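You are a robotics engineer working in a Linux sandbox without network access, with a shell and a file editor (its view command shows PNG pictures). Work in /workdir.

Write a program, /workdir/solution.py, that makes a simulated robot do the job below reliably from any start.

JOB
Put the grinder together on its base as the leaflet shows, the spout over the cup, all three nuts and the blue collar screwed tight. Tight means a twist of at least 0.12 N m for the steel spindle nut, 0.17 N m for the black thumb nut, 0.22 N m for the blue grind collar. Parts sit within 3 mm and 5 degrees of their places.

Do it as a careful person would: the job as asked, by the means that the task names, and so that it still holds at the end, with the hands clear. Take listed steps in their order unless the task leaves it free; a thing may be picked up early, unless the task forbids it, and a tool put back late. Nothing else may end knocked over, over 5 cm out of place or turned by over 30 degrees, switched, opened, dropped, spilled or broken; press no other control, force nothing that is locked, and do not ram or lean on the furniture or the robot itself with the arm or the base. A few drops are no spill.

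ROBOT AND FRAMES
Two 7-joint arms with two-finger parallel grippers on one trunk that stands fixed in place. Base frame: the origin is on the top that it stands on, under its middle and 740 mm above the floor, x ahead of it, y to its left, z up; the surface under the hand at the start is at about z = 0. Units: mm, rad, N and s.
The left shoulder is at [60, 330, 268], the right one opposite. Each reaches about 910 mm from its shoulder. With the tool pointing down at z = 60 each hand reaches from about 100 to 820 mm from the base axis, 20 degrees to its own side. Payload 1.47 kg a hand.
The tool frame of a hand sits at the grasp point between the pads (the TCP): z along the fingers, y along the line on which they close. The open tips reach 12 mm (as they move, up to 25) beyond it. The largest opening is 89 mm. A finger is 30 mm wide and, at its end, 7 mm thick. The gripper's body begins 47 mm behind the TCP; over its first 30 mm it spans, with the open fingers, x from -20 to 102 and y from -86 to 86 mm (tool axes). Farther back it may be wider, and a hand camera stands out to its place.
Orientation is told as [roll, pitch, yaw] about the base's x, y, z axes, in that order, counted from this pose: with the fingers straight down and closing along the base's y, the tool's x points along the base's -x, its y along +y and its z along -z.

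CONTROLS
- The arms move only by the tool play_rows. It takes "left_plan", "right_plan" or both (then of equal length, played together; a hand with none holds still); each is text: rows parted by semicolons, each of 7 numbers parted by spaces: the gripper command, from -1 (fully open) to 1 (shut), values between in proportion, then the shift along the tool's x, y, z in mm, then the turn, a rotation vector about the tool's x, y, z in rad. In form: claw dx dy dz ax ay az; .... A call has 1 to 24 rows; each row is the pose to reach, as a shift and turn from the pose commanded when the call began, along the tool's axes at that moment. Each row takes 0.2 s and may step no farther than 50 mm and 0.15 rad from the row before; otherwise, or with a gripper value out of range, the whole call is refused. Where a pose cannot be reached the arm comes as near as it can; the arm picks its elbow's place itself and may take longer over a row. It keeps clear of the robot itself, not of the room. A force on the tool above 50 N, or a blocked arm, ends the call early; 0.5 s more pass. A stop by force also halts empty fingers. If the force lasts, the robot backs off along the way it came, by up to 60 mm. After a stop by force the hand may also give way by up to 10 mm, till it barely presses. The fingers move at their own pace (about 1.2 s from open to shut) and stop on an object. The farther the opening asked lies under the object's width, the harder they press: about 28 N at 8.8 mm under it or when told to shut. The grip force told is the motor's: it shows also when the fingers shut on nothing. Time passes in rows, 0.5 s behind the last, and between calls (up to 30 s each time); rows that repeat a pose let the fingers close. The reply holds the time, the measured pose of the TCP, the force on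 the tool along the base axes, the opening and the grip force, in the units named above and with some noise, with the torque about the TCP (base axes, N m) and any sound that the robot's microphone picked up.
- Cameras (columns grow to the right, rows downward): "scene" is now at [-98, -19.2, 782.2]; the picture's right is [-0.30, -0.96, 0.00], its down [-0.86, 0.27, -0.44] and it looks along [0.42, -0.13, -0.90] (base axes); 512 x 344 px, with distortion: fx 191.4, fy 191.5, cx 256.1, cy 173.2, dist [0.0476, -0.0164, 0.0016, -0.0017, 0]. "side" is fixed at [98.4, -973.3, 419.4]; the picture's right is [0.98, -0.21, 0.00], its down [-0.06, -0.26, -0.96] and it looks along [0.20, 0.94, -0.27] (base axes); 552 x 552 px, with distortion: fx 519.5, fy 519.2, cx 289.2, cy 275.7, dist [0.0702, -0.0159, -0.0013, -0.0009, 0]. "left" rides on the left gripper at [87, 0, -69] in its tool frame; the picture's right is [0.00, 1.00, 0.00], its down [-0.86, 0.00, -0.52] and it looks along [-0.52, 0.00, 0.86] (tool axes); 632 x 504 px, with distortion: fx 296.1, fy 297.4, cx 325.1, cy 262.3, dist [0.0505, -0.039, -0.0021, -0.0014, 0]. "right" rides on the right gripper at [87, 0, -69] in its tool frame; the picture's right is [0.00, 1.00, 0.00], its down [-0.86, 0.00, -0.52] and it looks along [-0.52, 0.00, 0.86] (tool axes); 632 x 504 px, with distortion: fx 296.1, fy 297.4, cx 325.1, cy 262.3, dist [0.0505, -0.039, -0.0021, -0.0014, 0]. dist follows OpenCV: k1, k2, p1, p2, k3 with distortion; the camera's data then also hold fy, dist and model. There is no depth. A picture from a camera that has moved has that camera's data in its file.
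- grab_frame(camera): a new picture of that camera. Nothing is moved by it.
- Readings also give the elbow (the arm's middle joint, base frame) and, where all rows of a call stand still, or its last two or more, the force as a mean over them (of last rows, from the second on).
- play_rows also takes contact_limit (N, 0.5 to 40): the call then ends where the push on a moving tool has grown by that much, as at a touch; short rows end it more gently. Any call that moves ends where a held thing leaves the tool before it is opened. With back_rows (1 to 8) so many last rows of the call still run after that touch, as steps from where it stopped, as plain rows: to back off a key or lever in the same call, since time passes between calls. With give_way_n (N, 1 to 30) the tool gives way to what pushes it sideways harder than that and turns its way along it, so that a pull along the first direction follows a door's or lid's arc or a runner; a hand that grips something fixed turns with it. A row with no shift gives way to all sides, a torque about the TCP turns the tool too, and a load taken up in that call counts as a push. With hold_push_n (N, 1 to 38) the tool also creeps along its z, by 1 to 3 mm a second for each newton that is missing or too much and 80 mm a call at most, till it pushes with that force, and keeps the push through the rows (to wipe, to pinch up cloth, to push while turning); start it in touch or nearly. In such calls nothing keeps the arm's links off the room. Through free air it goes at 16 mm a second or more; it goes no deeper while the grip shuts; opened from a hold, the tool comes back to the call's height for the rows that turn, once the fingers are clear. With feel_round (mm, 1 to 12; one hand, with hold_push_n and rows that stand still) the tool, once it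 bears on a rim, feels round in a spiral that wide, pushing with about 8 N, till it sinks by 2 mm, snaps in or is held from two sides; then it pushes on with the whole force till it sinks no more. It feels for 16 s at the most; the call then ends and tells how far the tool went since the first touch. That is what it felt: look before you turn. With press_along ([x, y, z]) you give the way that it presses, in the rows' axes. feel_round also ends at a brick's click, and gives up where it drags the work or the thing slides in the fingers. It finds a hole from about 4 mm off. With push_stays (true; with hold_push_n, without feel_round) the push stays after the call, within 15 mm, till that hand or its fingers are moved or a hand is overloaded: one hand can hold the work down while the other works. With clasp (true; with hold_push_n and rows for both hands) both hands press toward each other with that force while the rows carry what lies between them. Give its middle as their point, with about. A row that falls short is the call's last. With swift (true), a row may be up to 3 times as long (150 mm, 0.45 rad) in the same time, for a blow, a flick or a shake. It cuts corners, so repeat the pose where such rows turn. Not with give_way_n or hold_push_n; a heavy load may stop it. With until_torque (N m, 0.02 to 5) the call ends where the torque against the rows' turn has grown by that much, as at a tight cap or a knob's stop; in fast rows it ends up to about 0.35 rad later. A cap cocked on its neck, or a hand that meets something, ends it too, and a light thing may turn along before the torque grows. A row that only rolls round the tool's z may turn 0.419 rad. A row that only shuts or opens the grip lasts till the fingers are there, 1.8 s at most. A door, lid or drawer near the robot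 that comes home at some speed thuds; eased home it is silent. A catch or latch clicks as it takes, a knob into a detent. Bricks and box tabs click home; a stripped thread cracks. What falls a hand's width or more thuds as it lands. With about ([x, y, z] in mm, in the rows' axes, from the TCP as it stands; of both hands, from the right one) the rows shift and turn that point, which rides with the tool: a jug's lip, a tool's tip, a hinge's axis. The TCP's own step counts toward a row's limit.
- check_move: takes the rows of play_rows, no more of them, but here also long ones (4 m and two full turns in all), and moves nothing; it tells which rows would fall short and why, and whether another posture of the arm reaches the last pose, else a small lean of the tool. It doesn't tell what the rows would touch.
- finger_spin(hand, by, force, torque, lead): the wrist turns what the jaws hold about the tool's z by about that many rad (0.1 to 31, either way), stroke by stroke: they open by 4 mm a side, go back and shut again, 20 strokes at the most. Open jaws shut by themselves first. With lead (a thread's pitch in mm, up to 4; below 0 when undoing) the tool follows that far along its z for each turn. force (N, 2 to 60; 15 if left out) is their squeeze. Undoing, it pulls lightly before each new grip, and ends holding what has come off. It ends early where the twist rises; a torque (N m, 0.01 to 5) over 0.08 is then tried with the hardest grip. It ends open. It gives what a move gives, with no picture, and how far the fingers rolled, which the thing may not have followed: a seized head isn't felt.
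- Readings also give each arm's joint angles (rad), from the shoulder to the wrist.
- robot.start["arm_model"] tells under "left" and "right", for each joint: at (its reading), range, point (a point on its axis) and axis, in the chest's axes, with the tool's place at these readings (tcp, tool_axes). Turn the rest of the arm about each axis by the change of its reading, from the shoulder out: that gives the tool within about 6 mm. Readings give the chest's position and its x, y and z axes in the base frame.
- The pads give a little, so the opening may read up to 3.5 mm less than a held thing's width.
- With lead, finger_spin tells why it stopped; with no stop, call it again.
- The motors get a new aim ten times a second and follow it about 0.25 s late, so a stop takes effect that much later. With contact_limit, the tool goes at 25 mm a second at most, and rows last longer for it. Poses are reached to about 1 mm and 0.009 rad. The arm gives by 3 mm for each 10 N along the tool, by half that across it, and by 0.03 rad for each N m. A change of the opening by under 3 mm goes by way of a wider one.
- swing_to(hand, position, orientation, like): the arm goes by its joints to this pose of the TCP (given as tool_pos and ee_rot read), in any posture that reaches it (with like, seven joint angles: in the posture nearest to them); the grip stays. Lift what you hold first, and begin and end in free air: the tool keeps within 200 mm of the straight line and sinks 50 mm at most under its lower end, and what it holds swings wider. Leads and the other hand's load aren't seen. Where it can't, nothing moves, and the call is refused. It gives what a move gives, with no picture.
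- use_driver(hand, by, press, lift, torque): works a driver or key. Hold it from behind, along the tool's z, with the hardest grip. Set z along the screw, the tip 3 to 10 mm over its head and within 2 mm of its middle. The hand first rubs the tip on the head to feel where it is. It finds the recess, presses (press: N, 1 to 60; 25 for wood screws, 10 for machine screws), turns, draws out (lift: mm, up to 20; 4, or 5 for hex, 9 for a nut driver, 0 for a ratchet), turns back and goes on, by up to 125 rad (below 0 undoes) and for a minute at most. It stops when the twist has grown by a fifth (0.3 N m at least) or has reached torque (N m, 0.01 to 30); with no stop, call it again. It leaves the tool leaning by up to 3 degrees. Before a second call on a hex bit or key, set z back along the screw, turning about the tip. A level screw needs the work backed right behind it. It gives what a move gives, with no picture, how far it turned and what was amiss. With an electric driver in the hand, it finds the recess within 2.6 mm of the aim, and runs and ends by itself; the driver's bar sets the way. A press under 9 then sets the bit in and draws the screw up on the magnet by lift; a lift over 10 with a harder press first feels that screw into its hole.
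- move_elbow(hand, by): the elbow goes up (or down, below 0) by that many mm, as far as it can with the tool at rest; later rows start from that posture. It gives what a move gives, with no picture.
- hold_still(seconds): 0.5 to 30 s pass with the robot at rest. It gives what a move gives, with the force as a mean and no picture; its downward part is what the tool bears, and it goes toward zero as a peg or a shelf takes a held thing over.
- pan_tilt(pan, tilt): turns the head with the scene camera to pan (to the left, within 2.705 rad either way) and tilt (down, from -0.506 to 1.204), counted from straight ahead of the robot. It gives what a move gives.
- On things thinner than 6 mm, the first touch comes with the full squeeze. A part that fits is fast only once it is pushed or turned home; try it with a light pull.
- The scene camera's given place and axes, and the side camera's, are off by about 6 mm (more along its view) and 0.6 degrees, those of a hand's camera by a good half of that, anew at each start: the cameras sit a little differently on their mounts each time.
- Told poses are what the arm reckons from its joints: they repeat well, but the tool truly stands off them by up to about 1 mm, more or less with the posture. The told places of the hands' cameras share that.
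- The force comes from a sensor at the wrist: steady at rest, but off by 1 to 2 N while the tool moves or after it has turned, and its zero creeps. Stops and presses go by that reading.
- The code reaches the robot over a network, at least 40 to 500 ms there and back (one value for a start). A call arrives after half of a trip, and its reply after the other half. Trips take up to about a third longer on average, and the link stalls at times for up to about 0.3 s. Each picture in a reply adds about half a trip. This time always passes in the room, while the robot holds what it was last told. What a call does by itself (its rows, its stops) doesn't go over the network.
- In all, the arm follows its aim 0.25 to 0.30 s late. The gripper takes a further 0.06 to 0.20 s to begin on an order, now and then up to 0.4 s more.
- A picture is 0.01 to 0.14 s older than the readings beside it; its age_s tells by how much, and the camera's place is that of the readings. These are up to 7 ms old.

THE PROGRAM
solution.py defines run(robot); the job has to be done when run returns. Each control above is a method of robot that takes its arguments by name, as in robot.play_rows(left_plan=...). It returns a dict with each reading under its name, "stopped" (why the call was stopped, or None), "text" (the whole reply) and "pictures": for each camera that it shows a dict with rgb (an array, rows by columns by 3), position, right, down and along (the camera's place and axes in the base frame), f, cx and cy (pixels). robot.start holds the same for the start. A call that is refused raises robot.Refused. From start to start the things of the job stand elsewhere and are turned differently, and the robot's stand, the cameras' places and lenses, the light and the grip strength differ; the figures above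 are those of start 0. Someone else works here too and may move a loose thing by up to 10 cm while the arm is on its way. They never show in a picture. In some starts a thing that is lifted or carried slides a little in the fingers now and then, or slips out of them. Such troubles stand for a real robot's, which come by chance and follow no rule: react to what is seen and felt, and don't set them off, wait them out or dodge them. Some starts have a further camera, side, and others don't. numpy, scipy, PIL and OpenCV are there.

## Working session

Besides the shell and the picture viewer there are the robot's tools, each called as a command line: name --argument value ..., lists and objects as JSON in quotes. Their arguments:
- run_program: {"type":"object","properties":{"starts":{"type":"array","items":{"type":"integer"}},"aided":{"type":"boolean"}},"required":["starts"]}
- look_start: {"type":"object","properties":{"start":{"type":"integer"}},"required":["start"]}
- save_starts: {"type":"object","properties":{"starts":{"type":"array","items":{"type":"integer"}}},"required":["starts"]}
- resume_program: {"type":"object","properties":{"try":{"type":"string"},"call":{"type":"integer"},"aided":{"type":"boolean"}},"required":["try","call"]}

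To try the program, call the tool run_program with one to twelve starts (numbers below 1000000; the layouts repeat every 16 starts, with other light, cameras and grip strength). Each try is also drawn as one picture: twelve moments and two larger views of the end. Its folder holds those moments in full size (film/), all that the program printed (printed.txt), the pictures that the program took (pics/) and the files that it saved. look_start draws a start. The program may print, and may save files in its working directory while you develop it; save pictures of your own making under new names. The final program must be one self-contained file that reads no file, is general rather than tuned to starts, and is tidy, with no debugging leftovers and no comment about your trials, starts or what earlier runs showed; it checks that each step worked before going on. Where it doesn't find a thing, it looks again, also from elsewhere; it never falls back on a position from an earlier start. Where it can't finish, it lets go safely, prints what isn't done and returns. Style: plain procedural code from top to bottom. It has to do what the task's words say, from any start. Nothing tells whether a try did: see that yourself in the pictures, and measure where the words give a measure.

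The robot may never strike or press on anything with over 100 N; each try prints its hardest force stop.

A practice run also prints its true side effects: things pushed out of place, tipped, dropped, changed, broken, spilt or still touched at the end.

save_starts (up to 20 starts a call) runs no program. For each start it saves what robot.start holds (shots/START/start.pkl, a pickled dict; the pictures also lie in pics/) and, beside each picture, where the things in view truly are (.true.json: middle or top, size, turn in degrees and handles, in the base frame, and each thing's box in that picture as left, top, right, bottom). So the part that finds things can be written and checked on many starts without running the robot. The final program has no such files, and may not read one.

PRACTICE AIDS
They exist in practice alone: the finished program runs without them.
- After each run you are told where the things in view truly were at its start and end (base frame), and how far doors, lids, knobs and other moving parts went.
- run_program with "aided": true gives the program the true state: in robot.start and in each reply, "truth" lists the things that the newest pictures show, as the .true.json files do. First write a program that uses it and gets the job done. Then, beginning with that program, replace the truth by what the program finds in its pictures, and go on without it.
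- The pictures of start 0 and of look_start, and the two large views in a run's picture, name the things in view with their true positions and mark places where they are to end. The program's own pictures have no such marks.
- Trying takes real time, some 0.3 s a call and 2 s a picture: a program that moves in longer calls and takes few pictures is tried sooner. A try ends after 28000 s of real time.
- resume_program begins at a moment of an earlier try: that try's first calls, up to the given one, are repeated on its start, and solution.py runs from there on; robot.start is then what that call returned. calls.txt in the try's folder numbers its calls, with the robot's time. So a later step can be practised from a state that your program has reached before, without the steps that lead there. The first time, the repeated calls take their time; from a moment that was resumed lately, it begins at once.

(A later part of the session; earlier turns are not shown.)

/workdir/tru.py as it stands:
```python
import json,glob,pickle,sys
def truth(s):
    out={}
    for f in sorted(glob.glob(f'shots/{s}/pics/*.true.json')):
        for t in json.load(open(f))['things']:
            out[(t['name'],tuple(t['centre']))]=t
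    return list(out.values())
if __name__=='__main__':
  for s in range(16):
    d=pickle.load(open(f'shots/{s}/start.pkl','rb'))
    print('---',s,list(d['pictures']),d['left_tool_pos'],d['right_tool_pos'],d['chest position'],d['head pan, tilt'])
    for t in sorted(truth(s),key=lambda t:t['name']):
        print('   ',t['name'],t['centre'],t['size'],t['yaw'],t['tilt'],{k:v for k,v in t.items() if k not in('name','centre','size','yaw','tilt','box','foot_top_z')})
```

```bash
cd /workdir; mkdir -p v; python3 -c "
import pickle,cv2,numpy as np
ims=[]
for s in range(16):
    d=pickle.load(open(f'shots/{s}/start.pkl','rb'))
    ims.append(d['pictures']['scene']['rgb'])
    print(s,{k:(p['rgb'].shape,p['f']) for k,p in d['pictures'].items()})
ims=[cv2.resize(i,(512,344)) for i in ims]
g=np.vstack([np.hstack(ims[i*4:i*4+4]) for i in range(4)])
cv2.imwrite('v/a.png',g[...,::-1])
d=pickle.load(open(f'shots/0/start.pkl','rb'))
cv2.imwrite('v/b.png',cv2.resize(d['pictures']['right']['rgb'][::-1,::-1,::-1],None,fx=2.5,fy=2.5,interpolation=cv2.INTER_CUBIC))
"
```

```text
0 {'scene': ((344, 512, 3), 191.4), 'right': ((504, 632, 3), 296.1), 'left': ((504, 632, 3), 296.1), 'side': ((552, 552, 3), 519.5)}
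1 {'scene': ((344, 512, 3), 255.8), 'right': ((504, 632, 3), 296.1), 'left': ((504, 632, 3), 296.1), 'side': ((552, 552, 3), 585.6)}
2 {'scene': ((344, 512, 3), 242.5), 'right': ((504, 632, 3), 296.1), 'left': ((504, 632, 3), 296.1), 'side': ((552, 552, 3), 564.3)}
3 {'scene': ((344, 512, 3), 199.0), 'right': ((504, 632, 3), 296.1), 'left': ((504, 632, 3), 296.1), 'side': ((552, 552, 3), 612.7)}
4 {'scene': ((344, 512, 3), 263.8), 'right': ((504, 632, 3), 296.1), 'left': ((504, 632, 3), 296.1), 'side': ((552, 552, 3), 468.5)}
5 {'scene': ((344, 512, 3), 237.5), 'right': ((504, 632, 3), 296.1), 'left': ((504, 632, 3), 296.1), 'side': ((552, 552, 3), 619.5)}
6 {'scene': ((344, 512, 3), 257.7), 'right': ((504, 632, 3), 296.1), 'left': ((504, 632, 3), 296.1), 'side': ((552, 552, 3), 724.6)}
7 {'scene': ((344, 512, 3), 231.6), 'right': ((504, 632, 3), 296.1), 'left': ((504, 632, 3), 296.1), 'side': ((552, 552, 3), 673.2)}
8 {'scene': ((344, 512, 3), 239.1), 'right': ((504, 632, 3), 296.1), 'left': ((504, 632, 3), 296.1), 'side': ((552, 552, 3), 578.0)}
9 {'scene': ((344, 512, 3), 205.8), 'right': ((504, 632, 3), 296.1), 'left': ((504, 632, 3), 296.1), 'side': ((552, 552, 3), 626.7)}
10 {'scene': ((344, 512, 3), 204.6), 'right': ((504, 632, 3), 296.1), 'left': ((504, 632, 3), 296.1), 'side': ((552, 552, 3), 583.4)}
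11 {'scene': ((344, 512, 3), 232.0), 'right': ((504, 632, 3), 296.1), 'left': ((504, 632, 3), 296.1), 'side': ((552, 552, 3), 634.8)}
12 {'scene': ((344, 512, 3), 262.9), 'right': ((504, 632, 3), 296.1), 'left': ((504, 632, 3), 296.1), 'side': ((552, 552, 3), 571.2)}
13 {'scene': ((344, 512, 3), 215.3), 'right': ((504, 632, 3), 296.1), 'left': ((504, 632, 3), 296.1), 'side': ((552, 552, 3), 759.9)}
14 {'scene': ((344, 512, 3), 246.2), 'right': ((504, 632, 3), 296.1), 'left': ((504, 632, 3), 296.1), 'side': ((552, 552, 3), 555.7)}
15 {'scene': ((344, 512, 3), 242.6), 'right': ((504, 632, 3), 296.1), 'left': ((504, 632, 3), 296.1), 'side': ((552, 552, 3), 612.3)}
```

View /workdir/v/a.png

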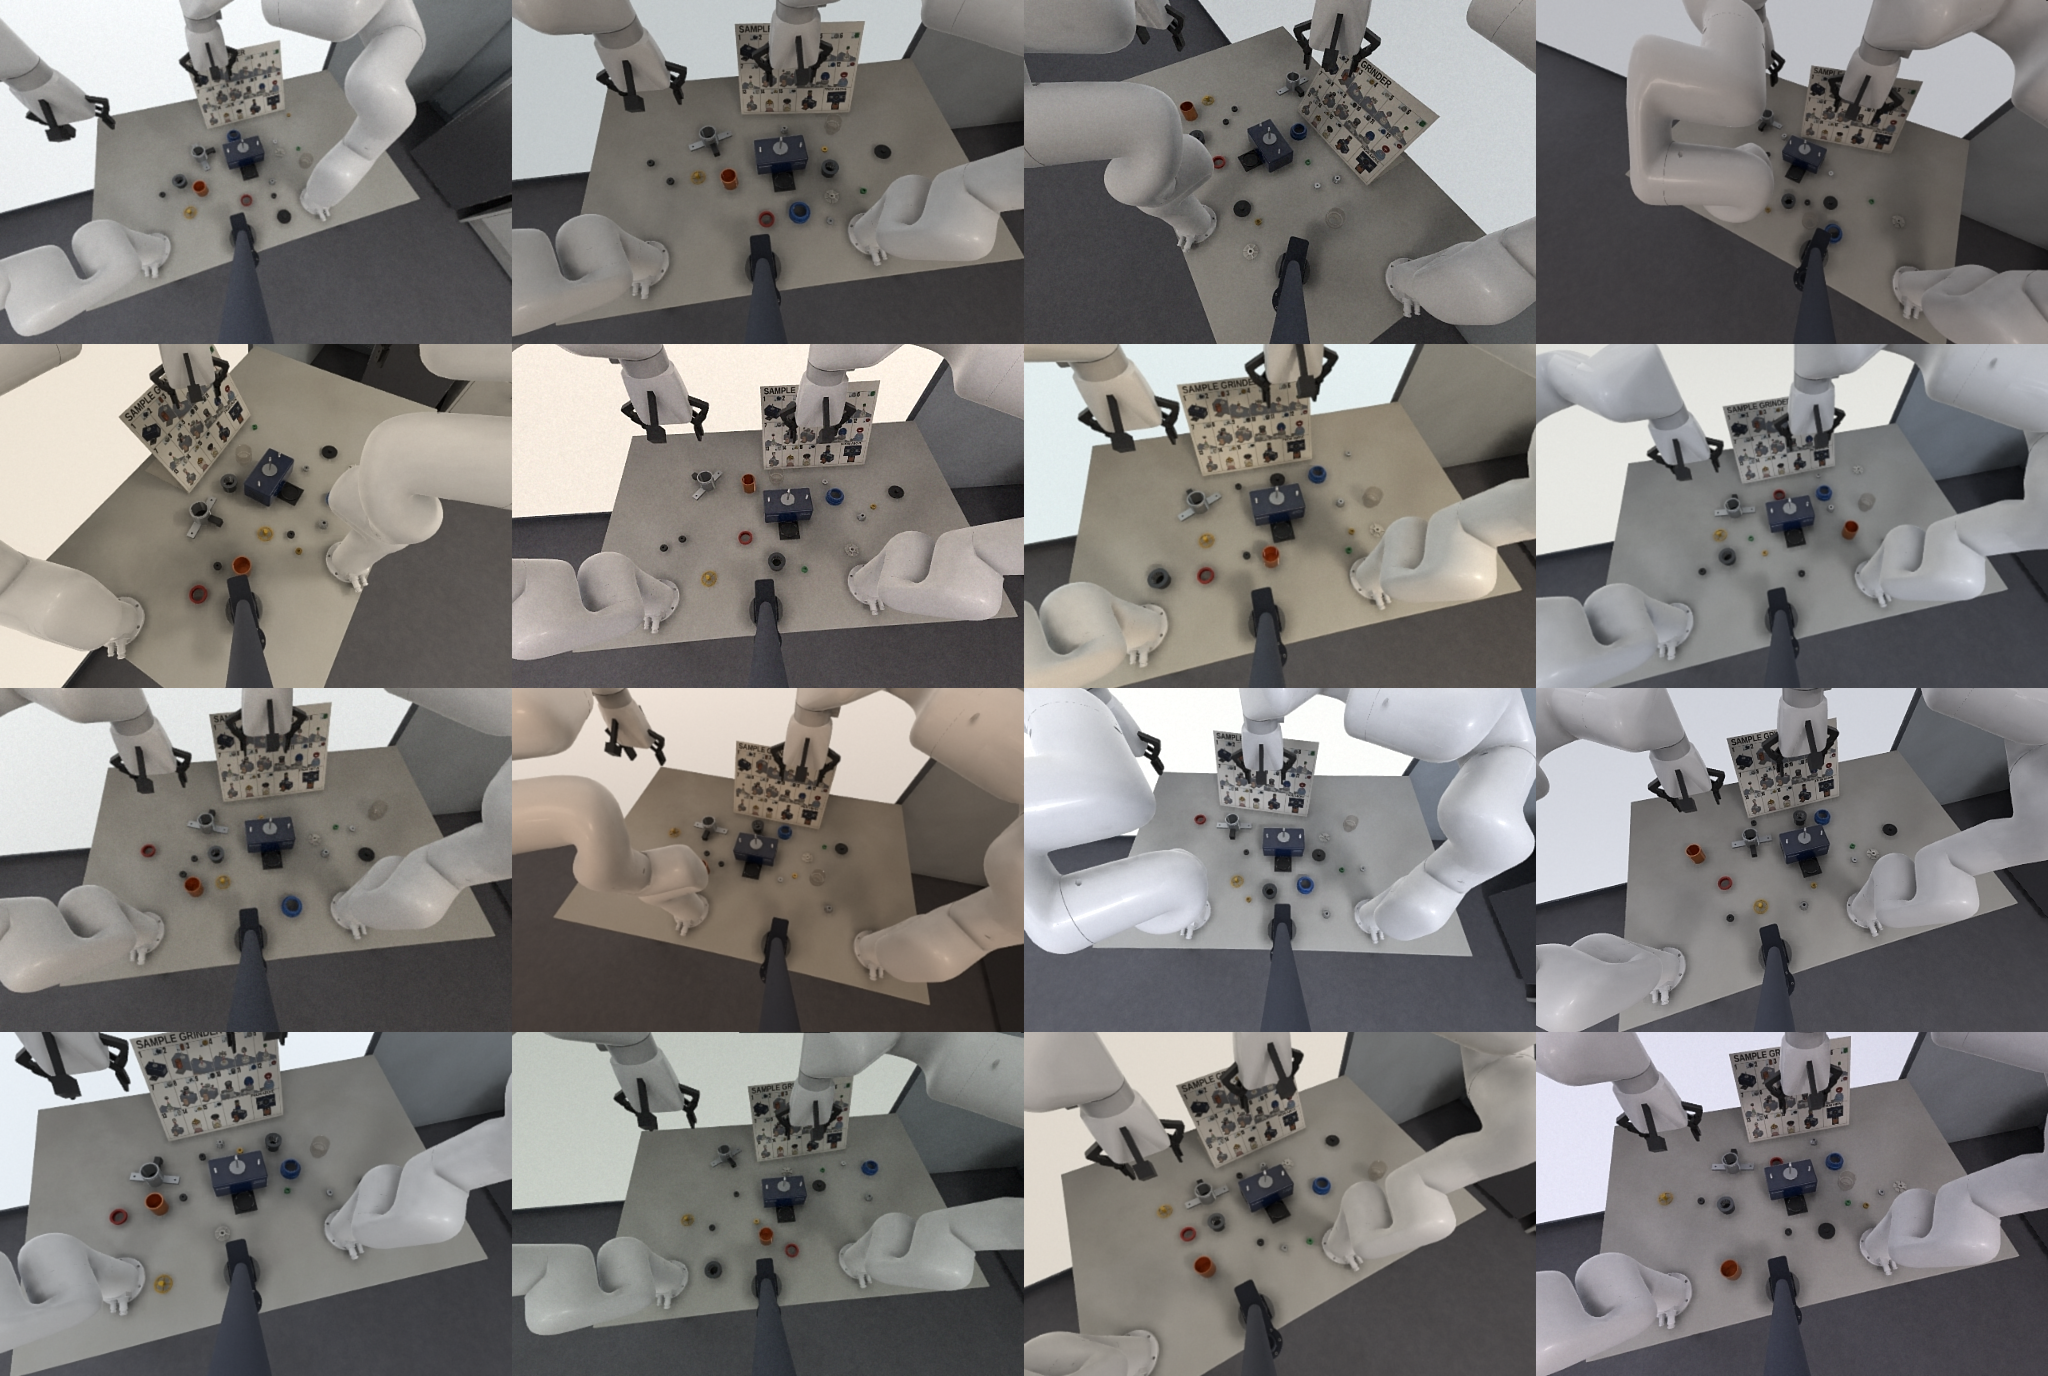

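View /workdir/v/b.png

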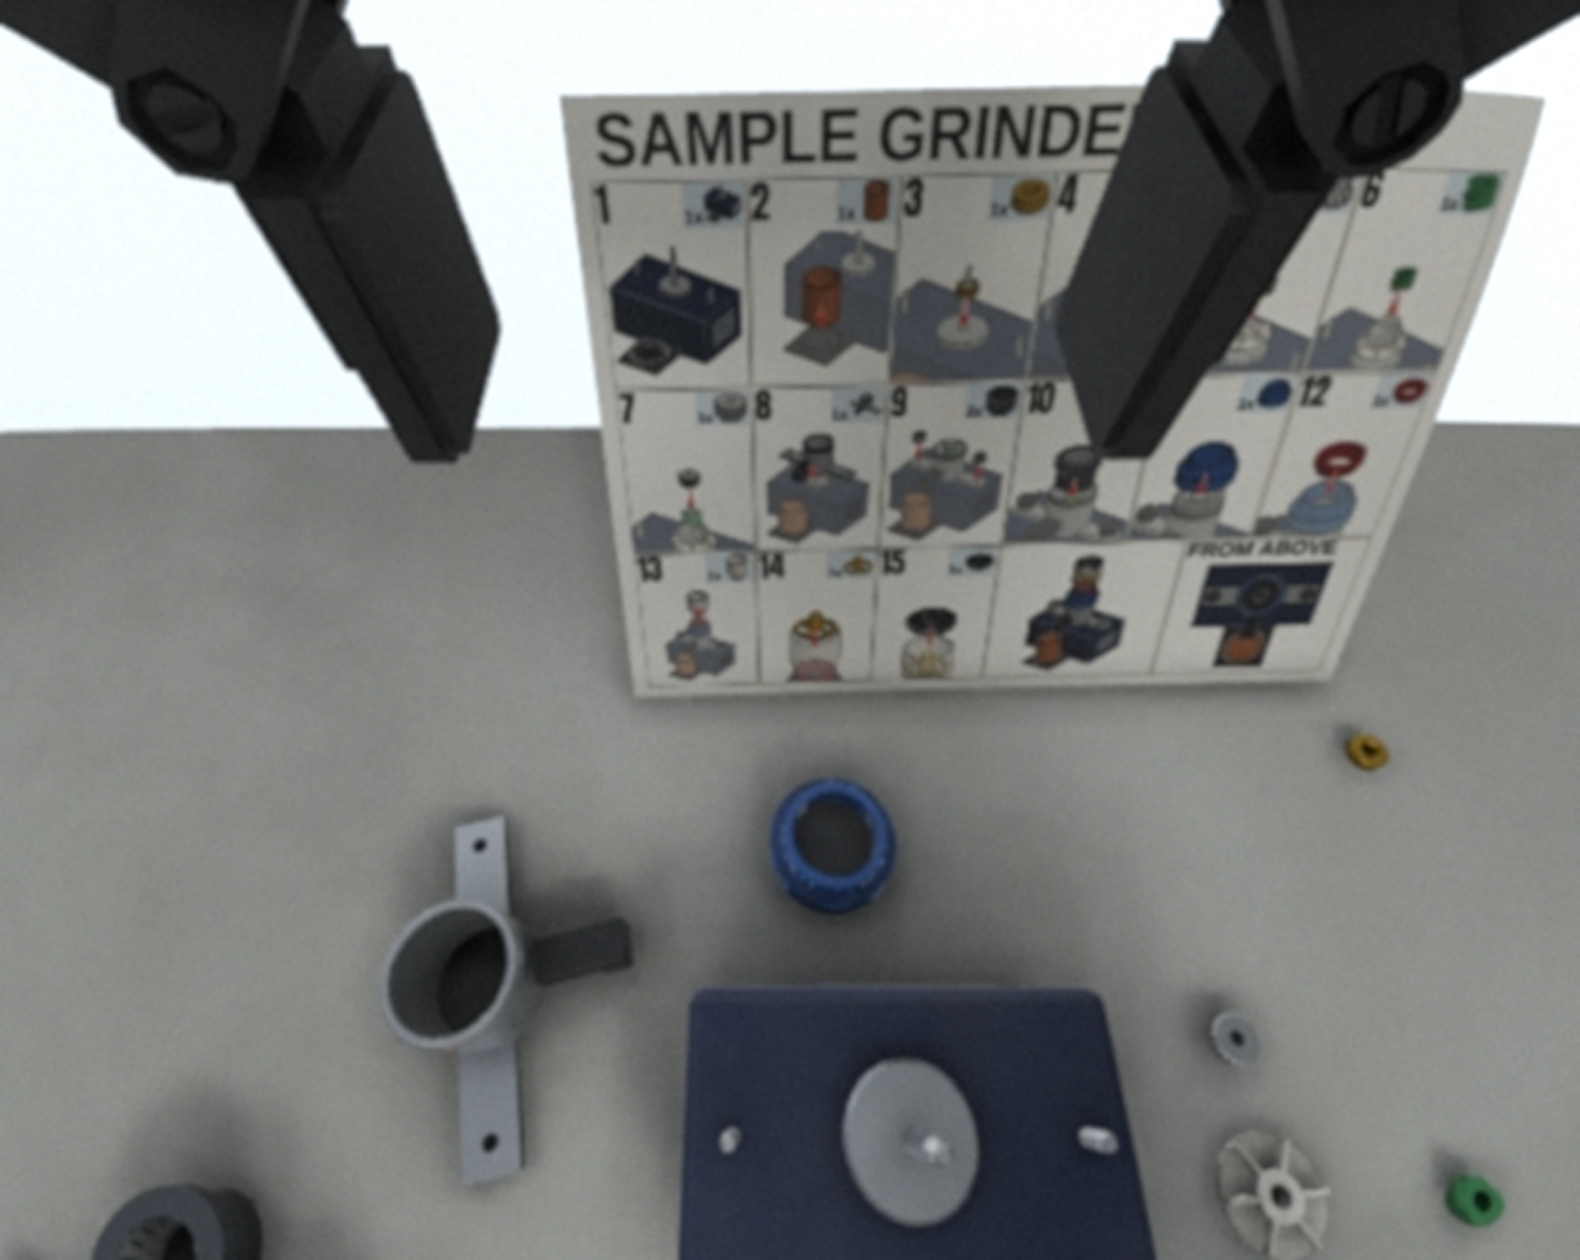

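```bash
cd /workdir; cat > solution.py <<'E'
import numpy as np, os, time
from scipy.spatial.transform import Rotation as Rot
R0=np.diag([-1.,1,-1])
def Rof(e): return Rot.from_euler('xyz',e).as_matrix()@R0
def eof(R): return Rot.from_matrix(R@R0).as_euler('xyz')
CAM=np.array([87.,0,-69])
def run(robot):
    print(os.getcwd(), os.listdir('.'), [a for a in dir(robot) if not a.startswith('_')], os.cpu_count())
    st=robot.start
    print(st.get('truth'))
    def view(hand,campos,e):
        nonlocal st
        R=Rof(e); p=np.array(campos)-R@CAM
        try:
            st=robot.swing_to(hand=hand,position=[float(x) for x in p],orientation=[float(x) for x in e],like=st[hand+'_joint angles'])
            print(st['text'])
        except robot.Refused as x:
            print('refused',x); return
        r=robot.grab_frame(camera=hand)
        print(r['text'])
    for y in (20,-120,-260):
        view('right',[560,y,330],[0,-0.75,0])
        view('right',[500,y,230],[0,-0.75,0])
    view('right',[450,-120,330],[0,-0.75,0])
    view('right',[315,-100,300],[0,0.3,0])
    view('right',[180,-100,250],[0,0,0])
E
```

```text
(no output)
```

run_program --starts '[0]' --aided true

```text
start 0: the program ran to its end; ended at 18 s after 18 calls; force stops 0; side effects: none; picture: runs/002_start0/film.png
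truly, at the start (base frame, mm): copper grounds cup middle [239.0, 116.0, 29.0], turned 176.0 degrees; brass bush middle [524.0, -392.0, 4.0], turned -79.0 degrees; white sweeper wheel middle [323.0, -269.0, 5.0], turned -26.0 degrees; cone burr middle [190.0, -183.0, 9.0], turned 165.0 degrees; green feed worm middle [316.0, -359.0, 6.0], turned -177.0 degrees; burr housing middle [413.0, 71.0, 28.0], turned 13.0 degrees; grey ring burr middle [302.0, 196.0, 19.0], turned 14.0 degrees; red throat seal middle [141.0, -52.0, 8.0], turned 122.0 degrees; clear bean hopper middle [226.0, -349.0, 34.0], turned 78.0 degrees; yellow finger guard middle [163.0, 180.0, 13.0], turned -107.0 degrees; black hopper lid middle [32.0, -178.0, 13.0], turned 30.0 degrees; steel spindle nut middle [383.0, -266.0, 7.0], turned 75.0 degrees; black thumb nut middle [271.0, 277.0, 8.0], turned -4.0 degrees; black thumb nut middle [126.0, -168.0, 8.0], turned 91.0 degrees; blue grind collar middle [471.0, -83.0, 16.0], turned 82.0 degrees; grinder base middle [315.0, -100.0, 72.0], turned -90.0 degrees
truly, at the end (base frame, mm): copper grounds cup middle [239.0, 116.0, 29.0], turned 176.0 degrees; brass bush middle [524.0, -392.0, 4.0], turned -79.0 degrees; white sweeper wheel middle [323.0, -269.0, 5.0], turned -26.0 degrees; cone burr middle [190.0, -183.0, 9.0], turned 165.0 degrees; green feed worm middle [316.0, -359.0, 6.0], turned -177.0 degrees; burr housing middle [413.0, 71.0, 28.0], turned 13.0 degrees; grey ring burr middle [302.0, 196.0, 19.0], turned 14.0 degrees; red throat seal middle [141.0, -52.0, 8.0], turned 122.0 degrees; clear bean hopper middle [226.0, -349.0, 34.0], turned 78.0 degrees; yellow finger guard middle [163.0, 180.0, 13.0], turned -107.0 degrees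; black hopper lid middle [32.0, -178.0, 13.0], turned 30.0 degrees; steel spindle nut middle [383.0, -266.0, 7.0], turned 75.0 degrees; black thumb nut middle [271.0, 277.0, 8.0], turned -4.0 degrees; black thumb nut middle [126.0, -168.0, 8.0], turned 91.0 degrees; blue grind collar middle [471.0, -83.0, 16.0], turned 82.0 degrees; grinder base middle [315.0, -100.0, 72.0], turned -90.0 degrees

right_torque: [-0.03, 0.03, -0.02]
right_finger_gap: 88.8
right_gripper_force: 0.0
right_joint angles: [-0.199, -0.04, 0.257, 2.382, -0.667, 0.059, -2.424]
right_elbow: [101.1, -325.0, 563.0]
chest position: [-0.2, 0.0, 268.0]
chest axes: [[1.0, -0.0001, 0.0], [0.0001, 1.0, 0.0], [0.0, 0.0, 1.0]]
head pan, tilt: [-0.3, 1.112]
taken
clock: 12.6
left_tool_pos: [350.0, 303.0, 359.9]
left_ee_rot: [0.002, 0.0, 0.0]
left_force: [0.1, 0.2, 0.1]
left_torque: [-0.02, 0.02, -0.01]
left_finger_gap: 88.8
left_gripper_force: 0.1
left_joint angles: [1.103, -0.848, -0.595, 2.187, -0.438, 1.696, -2.519]
left_elbow: [0.0, 514.1, 494.0]
right_tool_pos: [560.8, -119.9, 338.9]
right_ee_rot: [0.004, -0.754, -0.004]
right_force: [0.3, 0.0, -0.3]
right_torque: [-0.01, -0.01, -0.01]
right_finger_gap: 88.8
right_gripper_force: 0.0
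right_joint angles: [-0.229, -0.269, 0.644, 2.248, -0.346, 0.442, -2.419]
right_elbow: [30.9, -291.0, 562.0]
chest position: [-0.2, 0.0, 268.0]
chest axes: [[1.0, 0.0, 0.0], [0.0, 1.0, 0.0], [0.0, 0.0, 1.0]]
head pan, tilt: [-0.3, 1.112]
taken
clock: 14.7
left_tool_pos: [350.1, 302.9, 360.0]
left_ee_rot: [0.002, 0.0, 0.0]
left_force: [0.0, 0.2, 0.0]
left_torque: [-0.03, 0.01, 0.0]
left_finger_gap: 88.8
left_gripper_force: 0.1
left_joint angles: [1.103, -0.848, -0.595, 2.187, -0.438, 1.696, -2.519]
left_elbow: [0.0, 514.1, 494.0]
right_tool_pos: [377.9, -100.6, 208.1]
right_ee_rot: [-0.003, 0.297, 0.002]
right_force: [-0.4, -0.2, 0.0]
right_torque: [0.04, -0.04, 0.0]
right_finger_gap: 88.8
right_gripper_force: 0.1
right_joint angles: [0.36, -0.035, 0.178, 2.112, 0.157, 1.325, -2.665]
right_elbow: [95.9, -307.0, 563.1]
chest position: [-0.2, 0.0, 268.0]
chest axes: [[1.0, 0.0, 0.0], [0.0, 1.0, 0.0], [0.0, 0.0, 1.0]]
head pan, tilt: [-0.3, 1.112]
taken
clock: 17.2
left_tool_pos: [350.1, 302.9, 359.9]
left_ee_rot: [0.002, 0.0, 0.0]
left_force: [-0.1, 0.1, 0.0]
left_torque: [-0.02, -0.01, 0.0]
left_finger_gap: 88.8
left_gripper_force: 0.1
left_joint angles: [1.103, -0.848, -0.595, 2.187, -0.438, 1.696, -2.519]
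left_elbow: [0.0, 514.1, 494.0]
right_tool_pos: [267.6, -100.0, 181.0]
right_ee_rot: [-0.002, 0.0, 0.0]
right_force: [0.2, 0.1, 0.0]
right_torque: [-0.02, 0.05, 0.0]
right_finger_gap: 88.8
right_gripper_force: 0.1
right_joint angles: [0.888, -0.503, -0.049, 2.651, -0.03, 0.995, -2.279]
right_elbow: [2.2, -405.2, 550.2]
chest position: [-0.2, 0.0, 268.0]
chest axes: [[1.0, 0.0, 0.0], [0.0, 1.0, 0.0], [0.0, 0.0, 1.0]]
head pan, tilt: [-0.3, 1.112]
taken
```

```bash
cd /workdir; ls -R runs | head -60; head -c 2500 runs/002_start0/printed.txt; cat runs/002_start0/calls.txt
```

```text
runs:
002_start0

runs/002_start0:
calls.txt
film
film.png
pics
printed.txt
solution.py

runs/002_start0/film:
00_0s.png
01_0s.png
02_5s.png
03_5s.png
04_5s.png
05_10s.png
06_10s.png
07_17s.png
08_17s.png
09_17s.png
10_18s.png
11_18s.png

runs/002_start0/pics:
000_left.json
000_left.png
000_right.json
000_right.png
000_scene.json
000_scene.png
000_side.json
000_side.png
002_right.json
002_right.png
004_right.json
004_right.png
006_right.json
006_right.png
009_right.json
009_right.png
011_right.json
011_right.png
014_right.json
014_right.png
016_right.json
016_right.png
018_right.json
018_right.png
021_right.json
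021_right.png
/workdir/runs/002_start0 ['.link', 'solution.py', 'printed.txt', 'pics'] ['Refused', 'start'] 2
[{'name': 'copper grounds cup', 'centre': [239.0, 116.0, 29.0], 'size': [52.0, 52.0, 58.0], 'yaw': 176.0, 'tilt': 0, 'foot_top_z': [0.0, 58.0]}, {'name': 'brass bush', 'centre': [524.0, -392.0, 4.0], 'size': [20.0, 20.0, 8.0], 'yaw': -79.0, 'tilt': 0, 'foot_top_z': [0.0, 8.0]}, {'name': 'white sweeper wheel', 'centre': [323.0, -269.0, 5.0], 'size': [46.0, 46.0, 10.0], 'yaw': -26.0, 'tilt': 0, 'foot_top_z': [0.0, 10.0]}, {'name': 'cone burr', 'centre': [190.0, -183.0, 9.0], 'size': [32.0, 32.0, 18.0], 'yaw': 165.0, 'tilt': 0, 'foot_top_z': [0.0, 18.0]}, {'name': 'green feed worm', 'centre': [316.0, -359.0, 6.0], 'size': [21.0, 21.0, 12.0], 'yaw': -177.0, 'tilt': 0, 'foot_top_z': [0.0, 12.0]}, {'name': 'burr housing', 'centre': [413.0, 71.0, 28.0], 'size': [158.0, 102.0, 56.0], 'yaw': 13.0, 'tilt': 0, 'foot_top_z': [0.0, 56.0]}, {'name': 'grey ring burr', 'centre': [302.0, 196.0, 19.0], 'size': [57.0, 57.0, 38.0], 'yaw': 14.0, 'tilt': 0, 'foot_top_z': [0.0, 38.0]}, {'name': 'red throat seal', 'centre': [141.0, -52.0, 8.0], 'size': [49.0, 49.0, 16.0], 'yaw': 122.0, 'tilt': 0, 'foot_top_z': [0.0, 16.0]}, {'name': 'clear bean hopper', 'centre': [226.0, -349.0, 34.0], 'size': [58.0, 58.0, 68.0], 'yaw': 78.0, 'tilt': 0, 'foot_top_z': [0.0, 68.0]}, {'name': 'yellow finger guard', 'centre': [163.0, 180.0, 13.0], 'size': [50.0, 50.0, 25.0], 'yaw': -107.0, 'tilt': 0, 'foot_top_z': [0.0, 25.0]}, {'name': 'black hopper lid', 'centre': [32.0, -178.0, 13.0], 'size': [58.0, 58.0, 25.0], 'yaw': 30.0, 'tilt': 0, 'foot_top_z': [0.0, 25.0]}, {'name': 'steel spindle nut', 'centre': [383.0, -266.0, 7.0], 'size': [21.0, 21.0, 13.0], 'yaw': 75.0, 'tilt': 0, 'foot_top_z': [0.0, 13.0]}, {'name':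 'black thumb nut', 'centre': [271.0, 277.0, 8.0], 'size': [24.0, 24.0, 15.0], 'yaw': -4.0, 'tilt': 0, 'foot_top_z': [0.0, 15.0]}, {'name': 'black thumb nut', 'centre': [126.0, -168.0, 8.0], 'size': [24.0, 24.0, 15.0], 'yaw': 91.0, 'tilt': 0, 'foot_top_z': [0.0, 15.0]}, {'name': 'blue grind collar', 'centre': [471.0, -83.0, 16.0], 'size': [68.0, 68.0, 32.0], 'yaw': 82.0, 'tilt': 0, 'foot_top_z': [0.0, 32.0]}, {'name': 'grinder base', 'centre': [315.0, -100.0, 72.0], 'size': [170.0, 170.0, 143.0], 'yaw': -90.0, 'tilt': 0, 'foot_top_z': [0.0, 143.0]}]
clock: 1.7
left_tool_pos: [350.1, 303.0, 359.9]
left_ee_rot: [0.002, 0.0, 0.0]
left_force: [0.1, 0.0, 0.0]
left_torque: [0.0, 0.01, 0.0]
left_finger_g1 1.7 s swing_to
2 1.8 s grab_frame
3 3.2 s swing_to
4 3.4 s grab_frame
5 5.0 s swing_to
6 5.1 s grab_frame
7 6.6 s swing_to
8 6.7 s grab_frame
9 8.7 s swing_to
10 8.8 s grab_frame
11 10.2 s swing_to
12 10.4 s grab_frame
13 12.6 s swing_to
14 12.8 s grab_frame
15 14.7 s swing_to
16 14.9 s grab_frame
17 17.2 s swing_to
18 17.4 s grab_frame
```

```bash
cd /workdir; cat > mont.py <<'E'
import sys,cv2,numpy as np
# usage: mont.py out cols scale flip files...
out,cols,sc,flip=sys.argv[1],int(sys.argv[2]),float(sys.argv[3]),int(sys.argv[4])
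ims=[]
for f in sys.argv[5:]:
    i=cv2.imread(f)
    if flip: i=i[::-1,::-1]
    i=cv2.resize(i,None,fx=sc,fy=sc,interpolation=cv2.INTER_CUBIC if sc>1 else cv2.INTER_AREA)
    cv2.putText(i,f.split('/')[-1][:-4],(4,16),0,0.55,(0,255,255),1)
    ims.append(i)
h=max(i.shape[0] for i in ims); w=max(i.shape[1] for i in ims)
ims=[np.pad(i,((0,h-i.shape[0]),(0,w-i.shape[1]),(0,0))) for i in ims]
while len(ims)%cols: ims.append(np.zeros_like(ims[0]))
cv2.imwrite(out,np.vstack([np.hstack(ims[i:i+cols]) for i in range(0,len(ims),cols)]))
E
python3 mont.py v/a.png 3 1 1 $(ls runs/002_start0/pics/0*_right.png | tail -9)
```

```text
(no output)
```

View /workdir/v/a.png

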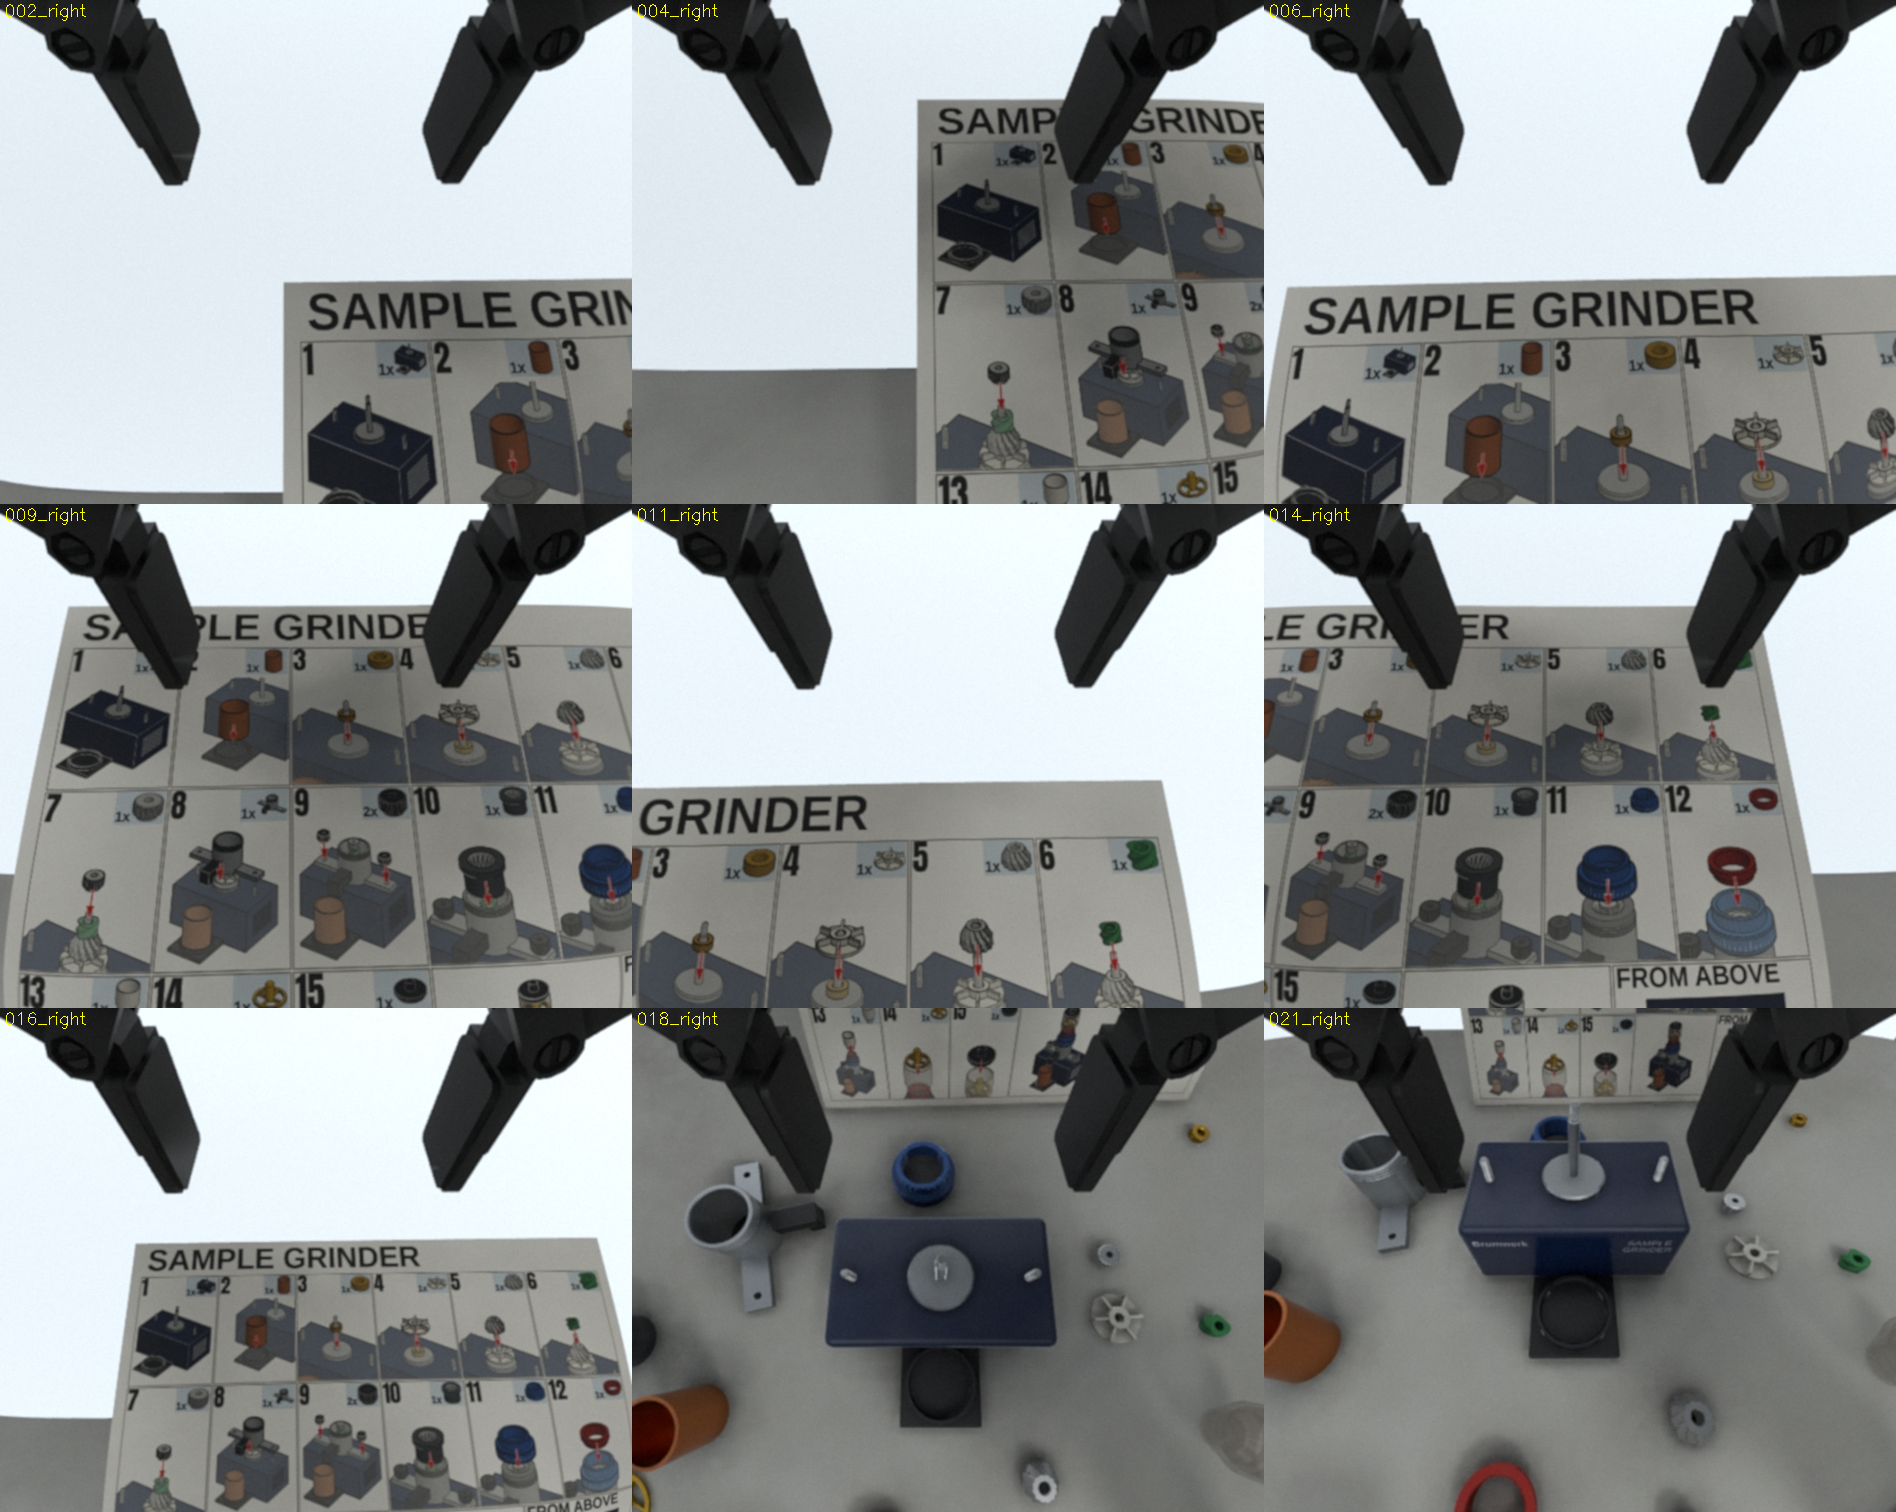

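```bash
cd /workdir; cat > solution.py <<'E'
import numpy as np, os, time, pickle
from scipy.spatial.transform import Rotation as Rot
R0=np.diag([-1.,1,-1])
def Rof(e): return Rot.from_euler('xyz',e).as_matrix()@R0
def eof(R): return Rot.from_matrix(R@R0).as_euler('xyz')
CAM=np.array([87.,0,-69])
ALONG=np.array([-.519,0,.855])
def run(robot):
    st=robot.start
    T=st['truth']
    pics=[]
    def go(hand,p,e):
        nonlocal st
        st=robot.swing_to(hand=hand,position=[float(x) for x in p],orientation=[float(x) for x in e],like=st[hand+'_joint angles'])
    def view(hand,p,e,tag):
        try:
            cur=np.array(st[hand+'_tool_pos'])
            if np.linalg.norm(cur[:2]-p[:2])>5:
                go(hand,[cur[0],cur[1],max(cur[2],230)],st[hand+'_ee_rot'])
                go(hand,[p[0],p[1],max(p[2],230)],e)
            go(hand,p,e)
        except robot.Refused as x:
            print('refused',tag,x); return
        robot.hold_still(seconds=0.5)
        r=robot.grab_frame(camera=hand)
        pics.append((tag,r['pictures'][hand]))
    for y in (-30,-130,-240):
        e=[0,-0.45,0]; view('right',np.array([490,y,175])-Rof(e)@CAM,e,'leaf')
    for t in T:
        c=np.array(t['centre']); n=t['name']
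        if n=='grinder base': continue
        hand='left' if c[1]>0 else 'right'
        sh=np.array([60,330 if hand=='left' else -330])
        top=t['foot_top_z'][1]
        yaw=0
        if n in('blue grind collar',): yaw=1.4
        if n in('steel spindle nut','white sweeper wheel','burr housing'): yaw=0
        if n in('black hopper lid','red throat seal','cone burr') or (n=='black thumb nut' and hand=='right'): yaw=1.4
        if n in('yellow finger guard',): yaw=-1.4
        e=[0,0,yaw]
        R=Rof(e)
        z=max(top+30,50)
        if n in ('blue grind collar','cone burr','red throat seal'): z=90
        view(hand,np.array([c[0],c[1],z])-R@np.array([0,0,0]),e,n)
        view(hand,np.array([c[0],c[1],max(z,90)])-R@np.array([70,0,0]),e,n)
    go('right',[400,-300,300],[0,0,0])
    for yaw in (0,1.5,-1.2):
        view('right',np.array([350,-100,165.]),[0,0,yaw],'base')
    view('right',np.array([310,-100,170.]),[0,-0.5,0],'base')
    view('right',np.array([420,-100,170.]),[0,0.0,0],'base')
    pickle.dump(pics,open('pics.pkl','wb'))
E
```

```text
(no output)
```

run_program --starts '[0]' --aided true

```text
start 0: the program ran to its end; ended at 201 s after 174 calls; force stops 0; side effects: none; picture: runs/003_start0/film.png
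truly, at the start (base frame, mm): copper grounds cup middle [239.0, 116.0, 29.0], turned 176.0 degrees; brass bush middle [524.0, -392.0, 4.0], turned -79.0 degrees; white sweeper wheel middle [323.0, -269.0, 5.0], turned -26.0 degrees; cone burr middle [190.0, -183.0, 9.0], turned 165.0 degrees; green feed worm middle [316.0, -359.0, 6.0], turned -177.0 degrees; burr housing middle [413.0, 71.0, 28.0], turned 13.0 degrees; grey ring burr middle [302.0, 196.0, 19.0], turned 14.0 degrees; red throat seal middle [141.0, -52.0, 8.0], turned 122.0 degrees; clear bean hopper middle [226.0, -349.0, 34.0], turned 78.0 degrees; yellow finger guard middle [163.0, 180.0, 13.0], turned -107.0 degrees; black hopper lid middle [32.0, -178.0, 13.0], turned 30.0 degrees; steel spindle nut middle [383.0, -266.0, 7.0], turned 75.0 degrees; black thumb nut middle [271.0, 277.0, 8.0], turned -4.0 degrees; black thumb nut middle [126.0, -168.0, 8.0], turned 91.0 degrees; blue grind collar middle [471.0, -83.0, 16.0], turned 82.0 degrees; grinder base middle [315.0, -100.0, 72.0], turned -90.0 degrees
truly, at the end (base frame, mm): copper grounds cup middle [181.0, 123.0, 29.0], turned 176.0 degrees; brass bush middle [524.0, -392.0, 4.0], turned -79.0 degrees; white sweeper wheel middle [323.0, -269.0, 5.0], turned -26.0 degrees; cone burr middle [190.0, -183.0, 9.0], turned 165.0 degrees; green feed worm middle [316.0, -359.0, 6.0], turned -177.0 degrees; burr housing middle [413.0, 71.0, 28.0], turned 13.0 degrees; grey ring burr middle [302.0, 196.0, 19.0], turned 14.0 degrees; red throat seal middle [141.0, -52.0, 8.0], turned 122.0 degrees; clear bean hopper middle [226.0, -349.0, 34.0], turned 78.0 degrees; yellow finger guard middle [163.0, 180.0, 13.0], turned -107.0 degrees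; black hopper lid middle [32.0, -178.0, 13.0], turned 30.0 degrees; steel spindle nut middle [383.0, -266.0, 7.0], turned 75.0 degrees; black thumb nut middle [271.0, 277.0, 8.0], turned -4.0 degrees; black thumb nut middle [126.0, -168.0, 8.0], turned 91.0 degrees; blue grind collar middle [471.0, -83.0, 16.0], turned 82.0 degrees; grinder base middle [315.0, -100.0, 72.0], turned -90.0 degrees
refused cone burr it found no way there; nothing moved
refused clear bean hopper it found no way there; nothing moved
refused black hopper lid it found no way there; nothing moved
refused black hopper lid it found no way there; nothing moved
refused black thumb nut it found no way there; nothing moved
```

```bash
cd /workdir; cat > vp.py <<'E'
import pickle,cv2,numpy as np,sys
def proj(p,X):
    X=np.atleast_2d(X)-p['position']
    x=X@p['right']/(X@p['along']); y=X@p['down']/(X@p['along'])
    k1,k2,p1,p2,k3=p['dist']; r=x*x+y*y; g=1+k1*r+k2*r*r
    return np.c_[p['cx']+p['f']*(x*g+2*p1*x*y+p2*(r+2*x*x)), p['cy']+p['fy']*(y*g+p1*(r+2*y*y)+2*p2*x*y)]
def grid(ims,cols):
    h=max(i.shape[0] for i in ims); w=max(i.shape[1] for i in ims)
    ims=[np.pad(i,((0,h-i.shape[0]),(0,w-i.shape[1]),(0,0))) for i in ims]
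    while len(ims)%cols: ims.append(np.zeros_like(ims[0]))
    return np.vstack([np.hstack(ims[i:i+cols]) for i in range(0,len(ims),cols)])
E
python3 - <<'E'
from vp import *
from tru import truth
P=pickle.load(open('runs/003_start0/pics.pkl','rb'))
print([(i,t) for i,(t,p) in enumerate(P)])
L=[cv2.resize(p['rgb'][::-1,::-1,::-1][150:],None,fx=1.6,fy=1.6,interpolation=cv2.INTER_CUBIC) for t,p in P if t=='leaf']
cv2.imwrite('v/a.png',grid(L,2))
T=truth(0)
ims=[]
for t,p in P:
    cs=[x for x in T if x['name']==t]
    if not cs: continue
    c=min(cs,key=lambda x:np.linalg.norm(np.array(x['centre'])-p['position']))
    u=proj(p,np.array(c['centre']))[0]
    d=(np.array(c['centre'])-p['position'])@p['along']
    r=int(max(c['size'])*0.8*296/d)+8
    im=cv2.getRectSubPix(p['rgb'],(2*r,2*r),tuple(map(float,u)))
    im=cv2.resize(im[::-1,::-1,::-1],(330,330),interpolation=cv2.INTER_CUBIC)
    im=(255*(im/255.)**0.7).astype('uint8')
    cv2.putText(im,t,(4,16),0,0.55,(0,255,255),1)
    ims.append(im)
cv2.imwrite('v/b.png',grid(ims,6))
L=[p['rgb'][::-1,::-1,::-1] for t,p in P if t=='base']
cv2.imwrite('v/c.png',grid(L,3))
E
```

```text
[(0, 'leaf'), (1, 'leaf'), (2, 'leaf'), (3, 'copper grounds cup'), (4, 'copper grounds cup'), (5, 'brass bush'), (6, 'brass bush'), (7, 'white sweeper wheel'), (8, 'white sweeper wheel'), (9, 'cone burr'), (10, 'green feed worm'), (11, 'green feed worm'), (12, 'burr housing'), (13, 'burr housing'), (14, 'grey ring burr'), (15, 'grey ring burr'), (16, 'red throat seal'), (17, 'red throat seal'), (18, 'clear bean hopper'), (19, 'yellow finger guard'), (20, 'yellow finger guard'), (21, 'steel spindle nut'), (22, 'steel spindle nut'), (23, 'black thumb nut'), (24, 'black thumb nut'), (25, 'black thumb nut'), (26, 'blue grind collar'), (27, 'blue grind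 collar'), (28, 'base'), (29, 'base'), (30, 'base'), (31, 'base'), (32, 'base')]
```

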